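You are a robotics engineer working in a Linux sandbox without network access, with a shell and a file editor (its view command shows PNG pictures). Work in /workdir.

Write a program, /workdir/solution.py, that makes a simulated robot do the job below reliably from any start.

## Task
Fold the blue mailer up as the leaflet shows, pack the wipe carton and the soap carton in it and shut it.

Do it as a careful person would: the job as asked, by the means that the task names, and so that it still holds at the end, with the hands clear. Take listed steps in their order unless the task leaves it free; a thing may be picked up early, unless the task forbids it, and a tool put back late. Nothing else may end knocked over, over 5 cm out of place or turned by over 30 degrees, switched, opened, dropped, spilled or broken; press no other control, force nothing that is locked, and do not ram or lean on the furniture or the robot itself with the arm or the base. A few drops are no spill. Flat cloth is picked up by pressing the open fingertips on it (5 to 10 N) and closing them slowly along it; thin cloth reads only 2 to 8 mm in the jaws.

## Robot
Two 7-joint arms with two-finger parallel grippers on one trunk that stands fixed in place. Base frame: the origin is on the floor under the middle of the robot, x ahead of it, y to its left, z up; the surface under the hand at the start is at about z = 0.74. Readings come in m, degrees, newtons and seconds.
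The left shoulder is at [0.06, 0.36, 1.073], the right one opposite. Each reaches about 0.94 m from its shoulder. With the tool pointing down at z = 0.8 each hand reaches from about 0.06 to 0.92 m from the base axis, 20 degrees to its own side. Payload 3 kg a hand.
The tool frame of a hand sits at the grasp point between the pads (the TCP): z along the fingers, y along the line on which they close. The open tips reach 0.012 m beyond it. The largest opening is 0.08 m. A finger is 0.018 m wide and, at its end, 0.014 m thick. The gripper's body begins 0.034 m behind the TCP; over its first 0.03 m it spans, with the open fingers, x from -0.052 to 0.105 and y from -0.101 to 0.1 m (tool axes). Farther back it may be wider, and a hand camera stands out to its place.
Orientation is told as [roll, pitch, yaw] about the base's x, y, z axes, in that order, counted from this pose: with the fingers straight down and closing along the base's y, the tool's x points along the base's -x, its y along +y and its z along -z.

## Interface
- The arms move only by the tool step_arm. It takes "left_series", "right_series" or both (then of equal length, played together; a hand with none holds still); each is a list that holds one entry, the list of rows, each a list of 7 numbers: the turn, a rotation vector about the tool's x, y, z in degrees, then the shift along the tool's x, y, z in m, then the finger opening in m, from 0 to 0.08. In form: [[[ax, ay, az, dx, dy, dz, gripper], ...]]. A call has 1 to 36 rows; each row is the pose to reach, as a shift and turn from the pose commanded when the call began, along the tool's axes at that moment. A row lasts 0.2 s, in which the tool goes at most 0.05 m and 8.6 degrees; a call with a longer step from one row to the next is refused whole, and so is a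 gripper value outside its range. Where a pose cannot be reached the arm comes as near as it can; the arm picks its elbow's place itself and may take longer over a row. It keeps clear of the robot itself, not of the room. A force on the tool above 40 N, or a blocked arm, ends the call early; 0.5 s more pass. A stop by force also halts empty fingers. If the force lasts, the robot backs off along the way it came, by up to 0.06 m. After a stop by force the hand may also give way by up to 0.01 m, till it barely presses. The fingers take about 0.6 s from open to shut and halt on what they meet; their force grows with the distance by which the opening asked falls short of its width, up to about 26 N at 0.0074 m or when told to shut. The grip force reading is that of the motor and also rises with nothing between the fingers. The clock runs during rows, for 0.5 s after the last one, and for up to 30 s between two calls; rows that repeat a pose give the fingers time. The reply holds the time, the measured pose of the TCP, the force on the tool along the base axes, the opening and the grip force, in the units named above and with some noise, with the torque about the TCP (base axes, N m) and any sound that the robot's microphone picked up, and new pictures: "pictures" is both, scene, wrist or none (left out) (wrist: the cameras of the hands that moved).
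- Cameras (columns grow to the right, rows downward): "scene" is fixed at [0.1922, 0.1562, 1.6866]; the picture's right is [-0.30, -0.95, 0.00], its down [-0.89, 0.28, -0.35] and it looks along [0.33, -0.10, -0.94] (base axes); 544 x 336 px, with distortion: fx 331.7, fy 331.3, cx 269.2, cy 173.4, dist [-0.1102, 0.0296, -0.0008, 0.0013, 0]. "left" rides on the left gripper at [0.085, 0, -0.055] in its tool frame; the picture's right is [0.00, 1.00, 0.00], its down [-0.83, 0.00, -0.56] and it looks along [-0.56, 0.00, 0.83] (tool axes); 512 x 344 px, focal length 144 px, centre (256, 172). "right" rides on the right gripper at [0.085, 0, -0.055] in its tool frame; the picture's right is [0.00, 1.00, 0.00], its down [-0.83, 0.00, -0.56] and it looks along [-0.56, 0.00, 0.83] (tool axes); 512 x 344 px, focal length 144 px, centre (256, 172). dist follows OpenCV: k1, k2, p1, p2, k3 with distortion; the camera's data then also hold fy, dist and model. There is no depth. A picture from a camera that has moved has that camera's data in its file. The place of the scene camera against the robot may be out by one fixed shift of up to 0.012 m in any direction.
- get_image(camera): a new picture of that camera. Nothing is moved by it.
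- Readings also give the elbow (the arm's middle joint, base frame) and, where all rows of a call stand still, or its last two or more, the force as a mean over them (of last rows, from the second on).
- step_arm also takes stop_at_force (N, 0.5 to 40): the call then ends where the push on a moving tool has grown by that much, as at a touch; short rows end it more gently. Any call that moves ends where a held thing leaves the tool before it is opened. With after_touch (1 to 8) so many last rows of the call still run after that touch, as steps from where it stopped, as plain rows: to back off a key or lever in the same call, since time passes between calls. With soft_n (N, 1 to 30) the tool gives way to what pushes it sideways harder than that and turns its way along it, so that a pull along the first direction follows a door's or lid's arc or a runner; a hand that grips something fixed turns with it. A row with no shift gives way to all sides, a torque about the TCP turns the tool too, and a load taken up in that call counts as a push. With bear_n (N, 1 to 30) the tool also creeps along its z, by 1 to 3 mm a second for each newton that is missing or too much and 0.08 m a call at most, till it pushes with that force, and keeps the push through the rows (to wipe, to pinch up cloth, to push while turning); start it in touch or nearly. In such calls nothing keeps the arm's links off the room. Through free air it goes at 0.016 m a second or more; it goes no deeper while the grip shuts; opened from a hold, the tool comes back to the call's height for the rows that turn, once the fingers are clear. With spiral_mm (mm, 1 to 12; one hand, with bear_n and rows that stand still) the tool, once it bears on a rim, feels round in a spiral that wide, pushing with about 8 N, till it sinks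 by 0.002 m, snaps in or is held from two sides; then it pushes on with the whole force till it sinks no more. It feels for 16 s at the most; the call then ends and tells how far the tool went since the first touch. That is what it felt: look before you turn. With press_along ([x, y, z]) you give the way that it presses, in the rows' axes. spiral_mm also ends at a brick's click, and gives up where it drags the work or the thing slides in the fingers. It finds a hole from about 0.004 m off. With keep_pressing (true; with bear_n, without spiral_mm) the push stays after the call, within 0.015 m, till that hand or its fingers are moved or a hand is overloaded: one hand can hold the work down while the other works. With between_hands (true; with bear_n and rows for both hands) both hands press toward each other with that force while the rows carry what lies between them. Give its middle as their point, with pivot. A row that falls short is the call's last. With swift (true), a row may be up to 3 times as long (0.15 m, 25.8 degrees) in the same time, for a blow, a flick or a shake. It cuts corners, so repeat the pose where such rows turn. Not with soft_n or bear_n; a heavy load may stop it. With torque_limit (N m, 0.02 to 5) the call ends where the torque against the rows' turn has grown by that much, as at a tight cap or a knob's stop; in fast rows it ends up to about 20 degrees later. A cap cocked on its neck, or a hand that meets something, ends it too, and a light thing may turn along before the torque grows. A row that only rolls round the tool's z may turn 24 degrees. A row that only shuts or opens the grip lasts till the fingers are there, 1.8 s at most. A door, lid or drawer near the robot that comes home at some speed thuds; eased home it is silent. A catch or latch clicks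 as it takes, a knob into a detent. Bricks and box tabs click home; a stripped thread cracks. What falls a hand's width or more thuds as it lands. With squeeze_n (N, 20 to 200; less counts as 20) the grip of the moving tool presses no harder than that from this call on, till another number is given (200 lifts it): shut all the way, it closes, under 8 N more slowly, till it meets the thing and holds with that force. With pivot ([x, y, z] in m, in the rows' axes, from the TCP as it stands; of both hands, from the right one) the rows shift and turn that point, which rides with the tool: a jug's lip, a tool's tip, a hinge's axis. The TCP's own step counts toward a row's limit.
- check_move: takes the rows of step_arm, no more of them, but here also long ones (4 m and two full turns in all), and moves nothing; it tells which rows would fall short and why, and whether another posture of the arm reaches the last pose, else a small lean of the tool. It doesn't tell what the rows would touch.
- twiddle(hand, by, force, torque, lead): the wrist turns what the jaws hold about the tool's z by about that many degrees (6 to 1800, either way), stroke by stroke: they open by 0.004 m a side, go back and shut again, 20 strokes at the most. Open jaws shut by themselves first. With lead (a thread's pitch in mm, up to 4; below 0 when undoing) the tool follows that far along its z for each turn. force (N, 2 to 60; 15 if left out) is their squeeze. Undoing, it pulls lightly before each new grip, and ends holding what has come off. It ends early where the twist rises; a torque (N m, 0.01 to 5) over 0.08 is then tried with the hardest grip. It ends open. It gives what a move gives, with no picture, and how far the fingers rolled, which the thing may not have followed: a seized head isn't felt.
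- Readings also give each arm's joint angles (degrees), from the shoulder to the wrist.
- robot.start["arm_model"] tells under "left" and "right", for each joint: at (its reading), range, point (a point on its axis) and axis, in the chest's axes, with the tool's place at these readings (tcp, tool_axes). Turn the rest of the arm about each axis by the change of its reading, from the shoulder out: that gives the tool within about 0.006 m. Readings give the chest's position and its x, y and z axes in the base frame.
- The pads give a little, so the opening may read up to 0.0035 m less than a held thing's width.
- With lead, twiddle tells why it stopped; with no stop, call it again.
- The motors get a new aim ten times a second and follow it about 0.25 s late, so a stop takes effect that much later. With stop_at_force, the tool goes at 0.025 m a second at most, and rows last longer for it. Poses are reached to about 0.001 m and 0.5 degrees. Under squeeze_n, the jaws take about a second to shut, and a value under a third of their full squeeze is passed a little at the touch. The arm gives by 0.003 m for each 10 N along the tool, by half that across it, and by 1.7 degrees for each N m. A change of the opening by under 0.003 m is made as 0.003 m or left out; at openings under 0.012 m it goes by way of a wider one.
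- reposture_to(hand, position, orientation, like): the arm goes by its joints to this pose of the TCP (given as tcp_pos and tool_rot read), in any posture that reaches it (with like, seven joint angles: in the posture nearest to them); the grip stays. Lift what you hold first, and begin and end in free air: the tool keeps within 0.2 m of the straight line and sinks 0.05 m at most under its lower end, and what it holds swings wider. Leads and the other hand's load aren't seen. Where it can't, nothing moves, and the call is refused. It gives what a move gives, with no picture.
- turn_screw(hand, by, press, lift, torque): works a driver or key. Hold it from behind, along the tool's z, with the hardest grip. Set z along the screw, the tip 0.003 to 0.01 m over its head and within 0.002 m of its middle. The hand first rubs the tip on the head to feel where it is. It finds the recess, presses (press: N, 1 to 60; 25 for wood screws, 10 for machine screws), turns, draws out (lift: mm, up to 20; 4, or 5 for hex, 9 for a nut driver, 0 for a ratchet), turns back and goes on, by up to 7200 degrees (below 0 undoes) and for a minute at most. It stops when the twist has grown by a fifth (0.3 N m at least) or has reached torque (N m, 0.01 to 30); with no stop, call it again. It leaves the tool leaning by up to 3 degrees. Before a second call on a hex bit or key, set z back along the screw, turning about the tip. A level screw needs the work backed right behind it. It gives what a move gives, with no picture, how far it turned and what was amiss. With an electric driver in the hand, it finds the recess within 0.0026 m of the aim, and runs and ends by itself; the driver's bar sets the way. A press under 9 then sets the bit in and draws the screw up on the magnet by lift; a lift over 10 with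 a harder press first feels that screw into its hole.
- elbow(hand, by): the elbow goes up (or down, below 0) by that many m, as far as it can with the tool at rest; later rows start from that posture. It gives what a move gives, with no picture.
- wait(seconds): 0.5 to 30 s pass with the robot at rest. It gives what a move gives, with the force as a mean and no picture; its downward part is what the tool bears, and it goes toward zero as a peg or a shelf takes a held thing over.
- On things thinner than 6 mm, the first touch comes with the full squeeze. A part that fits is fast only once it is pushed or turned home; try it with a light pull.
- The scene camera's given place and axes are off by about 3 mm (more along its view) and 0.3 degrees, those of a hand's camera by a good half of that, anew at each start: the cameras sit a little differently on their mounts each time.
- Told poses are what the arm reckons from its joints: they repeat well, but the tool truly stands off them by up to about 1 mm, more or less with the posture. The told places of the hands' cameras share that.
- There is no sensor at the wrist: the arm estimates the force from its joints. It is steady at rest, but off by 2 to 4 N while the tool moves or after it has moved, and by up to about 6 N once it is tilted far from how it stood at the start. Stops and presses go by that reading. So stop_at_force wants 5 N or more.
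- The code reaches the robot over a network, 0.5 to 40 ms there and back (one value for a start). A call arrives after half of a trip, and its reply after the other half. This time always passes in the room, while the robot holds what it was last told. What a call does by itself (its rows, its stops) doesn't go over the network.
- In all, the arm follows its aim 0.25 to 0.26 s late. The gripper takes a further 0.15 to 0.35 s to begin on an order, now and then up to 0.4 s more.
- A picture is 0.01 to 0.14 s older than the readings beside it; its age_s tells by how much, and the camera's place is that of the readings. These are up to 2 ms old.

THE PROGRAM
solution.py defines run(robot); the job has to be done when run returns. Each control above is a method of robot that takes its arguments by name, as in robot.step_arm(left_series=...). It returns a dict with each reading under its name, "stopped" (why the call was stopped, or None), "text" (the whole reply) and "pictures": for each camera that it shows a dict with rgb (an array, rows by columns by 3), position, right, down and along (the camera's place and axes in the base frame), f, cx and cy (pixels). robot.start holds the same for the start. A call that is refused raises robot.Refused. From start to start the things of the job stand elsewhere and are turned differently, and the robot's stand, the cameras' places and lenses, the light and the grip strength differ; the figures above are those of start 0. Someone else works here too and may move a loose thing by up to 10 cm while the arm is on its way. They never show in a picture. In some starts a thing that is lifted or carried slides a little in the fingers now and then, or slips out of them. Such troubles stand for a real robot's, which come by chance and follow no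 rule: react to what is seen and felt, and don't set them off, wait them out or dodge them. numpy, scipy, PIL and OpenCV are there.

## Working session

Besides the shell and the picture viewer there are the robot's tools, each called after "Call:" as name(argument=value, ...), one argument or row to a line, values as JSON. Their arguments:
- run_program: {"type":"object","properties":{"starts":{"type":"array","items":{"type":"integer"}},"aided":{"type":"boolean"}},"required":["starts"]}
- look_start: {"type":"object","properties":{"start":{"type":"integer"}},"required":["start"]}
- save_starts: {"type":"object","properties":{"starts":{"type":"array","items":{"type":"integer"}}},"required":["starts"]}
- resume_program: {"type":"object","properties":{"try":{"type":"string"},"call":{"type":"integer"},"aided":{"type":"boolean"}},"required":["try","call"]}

Start 0 reads:
t: 0.0
left_tcp_pos: [0.5345, 0.4011, 0.9905]
left_tool_rot: [0.0, 0.0, 0.0]
left_ft_force: [0.0, 0.0, 0.0]
left_moment: [0.0, 0.0, 0.0]
left_width: 0.08
left_gripper_force: 0.0
left_joint angles: [-4.9, -5.9, 0.0, 138.4, 0.0, 47.5, -4.9]
left_elbow: [0.1089, 0.3642, 1.3961]
right_tcp_pos: [0.5572, -0.0942, 1.0046]
right_tool_rot: [0.0, 0.0, 0.0]
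right_ft_force: [0.0, 0.0, 0.0]
right_moment: [0.0, 0.0, 0.0]
right_width: 0.08
right_gripper_force: 0.1
right_joint angles: [22.8, 6.8, 5.5, 120.2, -0.8, 53.0, 28.7]
right_elbow: [0.167, -0.3069, 1.3771]
chest position: [0.0, -0.0, 1.073]
chest axes: [[1.0, 0.0004, 0.0], [-0.0004, 1.0, 0.0], [0.0, 0.0, 1.0]]
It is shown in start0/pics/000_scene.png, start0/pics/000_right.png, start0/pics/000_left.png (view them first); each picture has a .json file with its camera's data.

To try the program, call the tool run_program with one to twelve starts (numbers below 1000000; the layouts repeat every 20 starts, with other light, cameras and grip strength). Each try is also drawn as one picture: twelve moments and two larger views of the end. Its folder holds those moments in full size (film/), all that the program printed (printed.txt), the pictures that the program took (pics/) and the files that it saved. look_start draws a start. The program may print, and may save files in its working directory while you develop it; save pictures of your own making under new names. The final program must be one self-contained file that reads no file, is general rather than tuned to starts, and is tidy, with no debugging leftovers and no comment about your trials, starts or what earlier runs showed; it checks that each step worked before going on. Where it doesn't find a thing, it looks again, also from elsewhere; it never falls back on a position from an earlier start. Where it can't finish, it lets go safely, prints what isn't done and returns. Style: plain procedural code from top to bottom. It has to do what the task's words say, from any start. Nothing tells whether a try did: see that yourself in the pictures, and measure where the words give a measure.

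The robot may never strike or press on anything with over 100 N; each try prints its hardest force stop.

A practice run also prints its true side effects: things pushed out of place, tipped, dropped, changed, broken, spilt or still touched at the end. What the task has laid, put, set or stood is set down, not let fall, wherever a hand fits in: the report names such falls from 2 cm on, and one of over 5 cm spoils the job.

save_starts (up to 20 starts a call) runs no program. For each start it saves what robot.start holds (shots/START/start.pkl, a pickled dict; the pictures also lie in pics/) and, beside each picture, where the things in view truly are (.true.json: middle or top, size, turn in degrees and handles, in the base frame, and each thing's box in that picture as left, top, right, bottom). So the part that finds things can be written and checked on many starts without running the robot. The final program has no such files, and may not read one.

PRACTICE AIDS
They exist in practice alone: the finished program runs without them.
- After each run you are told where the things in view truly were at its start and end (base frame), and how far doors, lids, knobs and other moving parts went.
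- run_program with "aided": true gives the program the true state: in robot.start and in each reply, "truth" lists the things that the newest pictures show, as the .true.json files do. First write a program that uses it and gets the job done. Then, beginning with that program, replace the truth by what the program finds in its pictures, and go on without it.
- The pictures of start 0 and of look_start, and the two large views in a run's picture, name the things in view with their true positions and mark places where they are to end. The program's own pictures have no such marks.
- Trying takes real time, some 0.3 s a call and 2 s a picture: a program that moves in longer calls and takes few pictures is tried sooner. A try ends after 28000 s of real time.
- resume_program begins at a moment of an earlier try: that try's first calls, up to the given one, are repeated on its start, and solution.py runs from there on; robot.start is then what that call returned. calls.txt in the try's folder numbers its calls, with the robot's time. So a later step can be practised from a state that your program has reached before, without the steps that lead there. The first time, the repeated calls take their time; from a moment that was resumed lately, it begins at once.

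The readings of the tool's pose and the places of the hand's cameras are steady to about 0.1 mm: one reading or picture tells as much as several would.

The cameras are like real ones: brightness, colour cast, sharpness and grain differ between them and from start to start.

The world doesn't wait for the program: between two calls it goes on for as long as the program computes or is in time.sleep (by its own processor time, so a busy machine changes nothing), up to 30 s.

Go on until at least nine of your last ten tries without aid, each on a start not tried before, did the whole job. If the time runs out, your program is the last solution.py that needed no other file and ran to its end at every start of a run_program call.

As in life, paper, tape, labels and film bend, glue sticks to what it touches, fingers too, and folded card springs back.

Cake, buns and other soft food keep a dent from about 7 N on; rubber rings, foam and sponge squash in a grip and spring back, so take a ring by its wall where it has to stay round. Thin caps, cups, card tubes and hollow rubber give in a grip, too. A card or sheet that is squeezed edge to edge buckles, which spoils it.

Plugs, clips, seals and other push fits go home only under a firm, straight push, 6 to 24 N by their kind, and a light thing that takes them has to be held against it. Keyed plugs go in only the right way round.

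```bash
cd /workdir; ls -laR . | head -50; cat start0/pics/*.json; nproc; free -g
```

```text
.:
total 16
drwxr-xr-x  4 agent agent 4096 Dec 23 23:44 .
drwxr-xr-x 22 root  root  4096 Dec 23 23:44 ..
drwxr-xr-x  2 agent agent 4096 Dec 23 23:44 pics
drwxr-xr-x  3 agent agent 4096 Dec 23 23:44 start0

./pics:
total 8
drwxr-xr-x 2 agent agent 4096 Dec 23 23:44 .
drwxr-xr-x 4 agent agent 4096 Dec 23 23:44 ..

./start0:
total 12
drwxr-xr-x 3 agent agent 4096 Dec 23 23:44 .
drwxr-xr-x 4 agent agent 4096 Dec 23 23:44 ..
drwxr-xr-x 2 agent agent 4096 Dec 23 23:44 pics

./start0/pics:
total 848
drwxr-xr-x 2 agent agent   4096 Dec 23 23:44 .
drwxr-xr-x 3 agent agent   4096 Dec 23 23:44 ..
-rw-r--r-- 1 agent agent    196 Jan  1  1970 000_left.json
-rw-r--r-- 1 agent agent 280696 Jan  1  1970 000_left.png
-rw-r--r-- 1 agent agent    195 Jan  1  1970 000_right.json
-rw-r--r-- 1 agent agent 279894 Jan  1  1970 000_right.png
-rw-r--r-- 1 agent agent    277 Jan  1  1970 000_scene.json
-rw-r--r-- 1 agent agent 278644 Jan  1  1970 000_scene.png
{"position": [0.4491, 0.4012, 1.045], "right": [-0.0002, 1.0, -0.0007], "down": [0.8264, 0.0006, 0.5631], "along": [0.5631, -0.0006, -0.8264], "f": 144.5, "cx": 256.0, "cy": 172.0, "age_s": 0.023}{"position": [0.4717, -0.0945, 1.0594], "right": [-0.0, 1.0, -0.0006], "down": [0.8262, 0.0003, 0.5633], "along": [0.5633, -0.0005, -0.8263], "f": 144.5, "cx": 256.0, "cy": 172.0, "age_s": 0.041}{"position": [0.1922, 0.1562, 1.6866], "right": [-0.2984, -0.9544, 0.0], "down": [-0.8943, 0.2796, -0.3494], "along": [0.3335, -0.1043, -0.937], "f": 331.7, "cx": 269.2, "cy": 173.4, "fy": 331.3, "dist": [-0.1102, 0.0296, -0.0008, 0.0013, 0], "model": "radial", "age_s": 0.014}2
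               total        used        free      shared  buff/cache   available
Mem:               3           0           3           0           0           3
Swap:              0           0           0
```

View /workdir/start0/pics/000_scene.png

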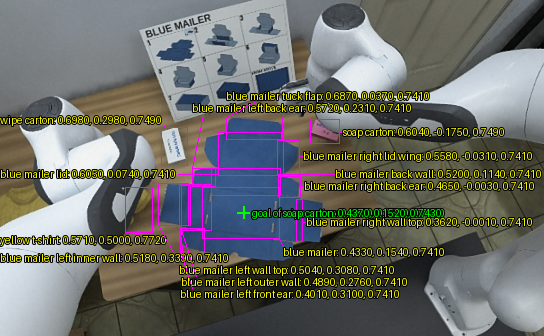

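View /workdir/start0/pics/000_right.png

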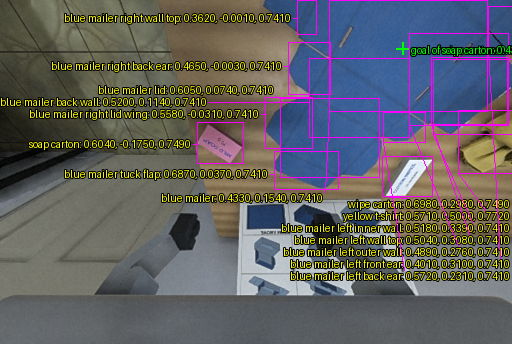

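View /workdir/start0/pics/000_left.png

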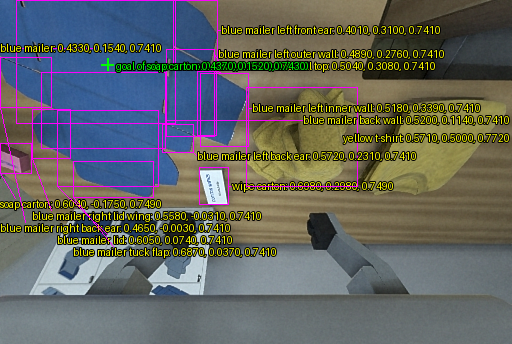

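Call:
save_starts(
  starts=[0,1,2,3,4,5,6,7,8,9,10,11,12,13,14,15,16,17,18,19],
)

```text
shots/0: start.pkl, pics/000_scene.true.json, pics/000_right.true.json, pics/000_left.true.json
shots/1: start.pkl, pics/000_scene.true.json, pics/000_right.true.json, pics/000_left.true.json
shots/2: start.pkl, pics/000_scene.true.json, pics/000_right.true.json, pics/000_left.true.json
shots/3: start.pkl, pics/000_scene.true.json, pics/000_right.true.json, pics/000_left.true.json
shots/4: start.pkl, pics/000_scene.true.json, pics/000_right.true.json, pics/000_left.true.json
shots/5: start.pkl, pics/000_scene.true.json, pics/000_right.true.json, pics/000_left.true.json
shots/6: start.pkl, pics/000_scene.true.json, pics/000_right.true.json, pics/000_left.true.json
shots/7: start.pkl, pics/000_scene.true.json, pics/000_right.true.json, pics/000_left.true.json
shots/8: start.pkl, pics/000_scene.true.json, pics/000_right.true.json, pics/000_left.true.json
shots/9: start.pkl, pics/000_scene.true.json, pics/000_right.true.json, pics/000_left.true.json
shots/10: start.pkl, pics/000_scene.true.json, pics/000_right.true.json, pics/000_left.true.json
shots/11: start.pkl, pics/000_scene.true.json, pics/000_right.true.json, pics/000_left.true.json
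shots/12: start.pkl, pics/000_scene.true.json, pics/000_right.true.json, pics/000_left.true.json
shots/13: start.pkl, pics/000_scene.true.json, pics/000_right.true.json, pics/000_left.true.json
shots/14: start.pkl, pics/000_scene.true.json, pics/000_right.true.json, pics/000_left.true.json
shots/15: start.pkl, pics/000_scene.true.json, pics/000_right.true.json, pics/000_left.true.json
shots/16: start.pkl, pics/000_scene.true.json, pics/000_right.true.json, pics/000_left.true.json
shots/17: start.pkl, pics/000_scene.true.json, pics/000_right.true.json, pics/000_left.true.json
shots/18: start.pkl, pics/000_scene.true.json, pics/000_right.true.json, pics/000_left.true.json
shots/19: start.pkl, pics/000_scene.true.json, pics/000_right.true.json, pics/000_left.true.json
```

```bash
cd /workdir; ls shots/0 shots/0/pics; python3 -c "
import json,pickle
d=json.load(open('shots/0/pics/000_scene.true.json'))
print(type(d))
for x in (d if isinstance(d,list) else d.items()): print(x)
s=pickle.load(open('shots/0/start.pkl','rb'))
for k,v in s.items():
    if k!='pictures': print(k,v)
print({k:list(v.keys()) for k,v in s['pictures'].items()})
"; python3 -V; pip list 2>/dev/null
```

```text
shots/0:
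pics
start.pkl

shots/0/pics:
000_left.json
000_left.png
000_left.true.json
000_right.json
000_right.png
000_right.true.json
000_scene.json
000_scene.png
000_scene.true.json
<class 'dict'>
('time_s', 0.0)
('things', [{'name': 'blue mailer', 'centre': [0.433, 0.154, 0.741], 'size': [0.206, 0.128, 0.003], 'yaw': -115.0, 'tilt': 0, 'foot_top_z': [0.74, 0.743], 'box': [202, 187, 279, 238]}, {'name': 'wipe carton', 'centre': [0.698, 0.298, 0.749], 'size': [0.115, 0.054, 0.018], 'yaw': -179.0, 'tilt': 0, 'foot_top_z': [0.74, 0.758], 'box': [161, 127, 187, 165]}, {'name': 'blue mailer inside', 'top': [0.437, 0.152, 0.743], 'size': [0.162, 0.101], 'yaw': -115.0}, {'name': 'soap carton', 'centre': [0.604, -0.175, 0.749], 'size': [0.085, 0.052, 0.018], 'yaw': -128.0, 'tilt': 0, 'foot_top_z': [0.74, 0.758], 'box': [310, 119, 339, 143]}, {'name': 'yellow t-shirt', 'centre': [0.571, 0.5, 0.772], 'corners': [[0.47, 0.55, 0.744], [0.618, 0.382, 0.748], [0.67, 0.455, 0.742], [0.5, 0.599, 0.744]], 'top_z': 0.851, 'own_corners': [[0.492, 0.495, 0.741], [0.564, 0.504, 0.741], [0.62, 0.401, 0.741], [0.516, 0.576, 0.741]], 'lies_open': 0.2, 'neck': [0.655, 0.477, 0.745], 'box': [125, 187, 152, 232]}, {'name': 'blue mailer left inner wall', 'centre': [0.518, 0.339, 0.741], 'handles': [[0.528, 0.36, 0.741]], 'moves': 'turns', 'axis': [0.91, -0.42, 0.0], 'pivot': [0.505, 0.311, 0.741], 'now': 0.0, 'shut_open': [90.0, 0.0], 'box': [158, 183, 188, 225]}, {'name': 'blue mailer left wall top', 'centre': [0.504, 0.308, 0.741], 'moves': 'turns', 'axis': [0.91, -0.42, 0.0], 'pivot': [0.502, 0.305, 0.741], 'now': 0.0, 'shut_open': [90.0, 0.0], 'box': [179, 185, 190, 225]}, {'name': 'blue mailer right lid wing', 'centre': [0.558, -0.031, 0.741], 'handles': [[0.561, -0.057, 0.741]], 'moves': 'turns', 'axis':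 [-0.91, 0.42, 0.0], 'pivot': [0.565, -0.009, 0.741], 'now': 0.0, 'shut_open': [90.0, 0.0], 'box': [277, 140, 299, 174]}, {'name': 'blue mailer left outer wall', 'centre': [0.489, 0.276, 0.741], 'moves': 'turns', 'axis': [0.91, -0.42, 0.0], 'pivot': [0.476, 0.247, 0.741], 'now': 0.0, 'shut_open': [90.0, 0.0], 'box': [181, 184, 211, 230]}, {'name': 'blue mailer right back ear', 'centre': [0.465, -0.003, 0.741], 'handles': [[0.451, -0.022, 0.741]], 'moves': 'turns', 'axis': [-0.91, 0.42, 0.0], 'pivot': [0.479, 0.023, 0.741], 'now': 0.0, 'shut_open': [90.0, 0.0], 'box': [278, 176, 300, 197]}, {'name': 'blue mailer left front ear', 'centre': [0.401, 0.31, 0.741], 'handles': [[0.414, 0.329, 0.741]], 'moves': 'turns', 'axis': [0.91, -0.42, 0.0], 'pivot': [0.387, 0.285, 0.741], 'now': -0.0, 'shut_open': [90.0, 0.0], 'box': [180, 228, 204, 251]}, {'name': 'blue mailer left back ear', 'centre': [0.572, 0.231, 0.741], 'handles': [[0.578, 0.254, 0.741]], 'moves': 'turns', 'axis': [0.91, -0.42, 0.0], 'pivot': [0.562, 0.204, 0.741], 'now': 0.0, 'shut_open': [90.0, 0.0], 'box': [192, 168, 215, 186]}, {'name': 'blue mailer lid', 'centre': [0.605, 0.074, 0.741], 'moves': 'turns', 'axis': [-0.42, -0.91, 0.0], 'pivot': [0.548, 0.1, 0.741], 'now': -0.0, 'shut_open': [90.0, 0.0], 'box': [218, 132, 283, 175]}, {'name': 'blue mailer tuck flap', 'centre': [0.687, 0.037, 0.741], 'handles': [[0.705, 0.028, 0.741]], 'moves': 'turns', 'axis': [-0.42, -0.91, 0.0], 'pivot': [0.661, 0.048, 0.741], 'now': -0.0, 'shut_open': [90.0, 0.0], 'box': [226, 117, 282, 139]}, {'name': 'blue mailer back wall', 'centre': [0.52, 0.114, 0.741], 'moves': 'turns', 'axis': [-0.42, -0.91, 0.0], 'pivot': [0.491, 0.127, 0.741], 'now': -0.0, 'shut_open': [90.0, 0.0], 'box': [211, 168, 280, 195]}, {'name': 'blue mailer right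 wall top', 'centre': [0.362, -0.001, 0.741], 'moves': 'turns', 'axis': [-0.91, 0.42, 0.0], 'pivot': [0.363, 0.002, 0.741], 'now': 0.0, 'shut_open': [90.0, 0.0], 'box': [296, 199, 302, 241]}])
stopped None
text t: 0.0
left_tcp_pos: [0.5345, 0.4011, 0.9905]
left_tool_rot: [0.0, 0.0, 0.0]
left_ft_force: [0.0, 0.0, 0.0]
left_moment: [0.0, 0.0, 0.0]
left_width: 0.08
left_gripper_force: 0.0
left_joint angles: [-4.9, -5.9, 0.0, 138.4, 0.0, 47.5, -4.9]
left_elbow: [0.1089, 0.3642, 1.3961]
right_tcp_pos: [0.5572, -0.0942, 1.0046]
right_tool_rot: [0.0, 0.0, 0.0]
right_ft_force: [0.0, 0.0, 0.0]
right_moment: [0.0, 0.0, 0.0]
right_width: 0.08
right_gripper_force: 0.1
right_joint angles: [22.8, 6.8, 5.5, 120.2, -0.8, 53.0, 28.7]
right_elbow: [0.167, -0.3069, 1.3771]
chest position: [0.0, -0.0, 1.073]
chest axes: [[1.0, 0.0004, 0.0], [-0.0004, 1.0, 0.0], [0.0, 0.0, 1.0]]
t 0.0
left_tcp_pos [0.5345, 0.4011, 0.9905]
left_tool_rot [0.0, 0.0, 0.0]
left_ft_force [0.0, 0.0, 0.0]
left_moment [0.0, 0.0, 0.0]
left_width 0.08
left_gripper_force 0.0
left_joint angles [-4.9, -5.9, 0.0, 138.4, 0.0, 47.5, -4.9]
left_elbow [0.1089, 0.3642, 1.3961]
right_tcp_pos [0.5572, -0.0942, 1.0046]
right_tool_rot [0.0, 0.0, 0.0]
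right_ft_force [0.0, 0.0, 0.0]
right_moment [0.0, 0.0, 0.0]
right_width 0.08
right_gripper_force 0.1
right_joint angles [22.8, 6.8, 5.5, 120.2, -0.8, 53.0, 28.7]
right_elbow [0.167, -0.3069, 1.3771]
chest position [0.0, -0.0, 1.073]
chest axes [[1.0, 0.0004, 0.0], [-0.0004, 1.0, 0.0], [0.0, 0.0, 1.0]]
arm_model {'left': {'at': [-4.94, -5.93, 0.03, 138.38, 0.0, 47.54, -4.9], 'range': [[-164.0, 164.0], [-99.0, 99.0], [-164.0, 164.0], [6.0, 174.0], [-164.0, 164.0], [-33.0, 179.0], [-209.0, 119.0]], 'point': [[0.06, 0.36, 0.0], [0.06, 0.36, 0.0], [0.0275, 0.3572, 0.3143], [0.1092, 0.3642, 0.3228], [0.447, 0.3933, 0.1245], [0.447, 0.3933, 0.1245], [0.5347, 0.4008, 0.0175]], 'axis': [[0.0, 0.0, -1.0], [-0.0862, 0.9963, 0.0], [0.103, 0.0089, -0.9946], [-0.0857, 0.9963, 0.0], [-0.7352, -0.0633, 0.6749], [-0.0857, 0.9963, 0.0], [-0.0002, -0.0001, 1.0]], 'slides': [False, False, False, False, False, False, False], 'tcp': [0.5347, 0.4008, -0.0825], 'tool_axes': [[-1.0, -0.0003, -0.0002], [-0.0003, 1.0, 0.0001], [0.0002, 0.0001, -1.0]]}, 'right': {'at': [22.75, 6.85, 5.5, 120.23, -0.82, 52.96, 28.68], 'range': [[-164.0, 164.0], [-99.0, 99.0], [-164.0, 164.0], [6.0, 174.0], [-164.0, 164.0], [-33.0, 179.0], [-209.0, 119.0]], 'point': [[0.06, -0.36, 0.0], [0.06, -0.36, 0.0], [0.0947, -0.3454, 0.3137], [0.1669, -0.3066, 0.304], [0.4799, -0.1366, 0.1385], [0.4799, -0.1366, 0.1385], [0.5571, -0.0943, 0.0315]], 'axis': [[0.0, 0.0, 1.0], [-0.3867, 0.9222, 0.0], [0.1099, 0.0461, 0.9929], [-0.4727, 0.8812, 0.0114], [0.7002, 0.3834, -0.6023], [-0.4803, 0.8771, 0.0], [0.0001, 0.0001, -1.0]], 'slides': [False, False, False, False, False, False, False], 'tcp': [0.5571, -0.0943, -0.0685], 'tool_axes': [[-1.0, -0.0004, -0.0001], [-0.0004, 1.0, 0.0001], [0.0001, 0.0001, -1.0]]}}
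{'scene': ['position', 'right', 'down', 'along', 'f', 'cx', 'cy', 'fy', 'dist', 'model', 'age_s', 'rgb'], 'right': ['position', 'right', 'down', 'along', 'f', 'cx', 'cy', 'age_s', 'rgb'], 'left': ['position', 'right', 'down', 'along', 'f', 'cx', 'cy', 'age_s', 'rgb']}
Python 3.13.15
```

```bash
cd /workdir; mkdir -p v; python3 -c "
from PIL import Image
im=Image.open('shots/0/pics/000_scene.png'); im.resize((1632,1008),Image.LANCZOS).save('v/a.png')
W=Image.new('RGB',(544*4,336*5))
for i in range(20): W.paste(Image.open(f'shots/{i}/pics/000_scene.png'),(544*(i%4),336*(i//4)))
W.save('v/all.png')
"
```

```text
(no output)
```

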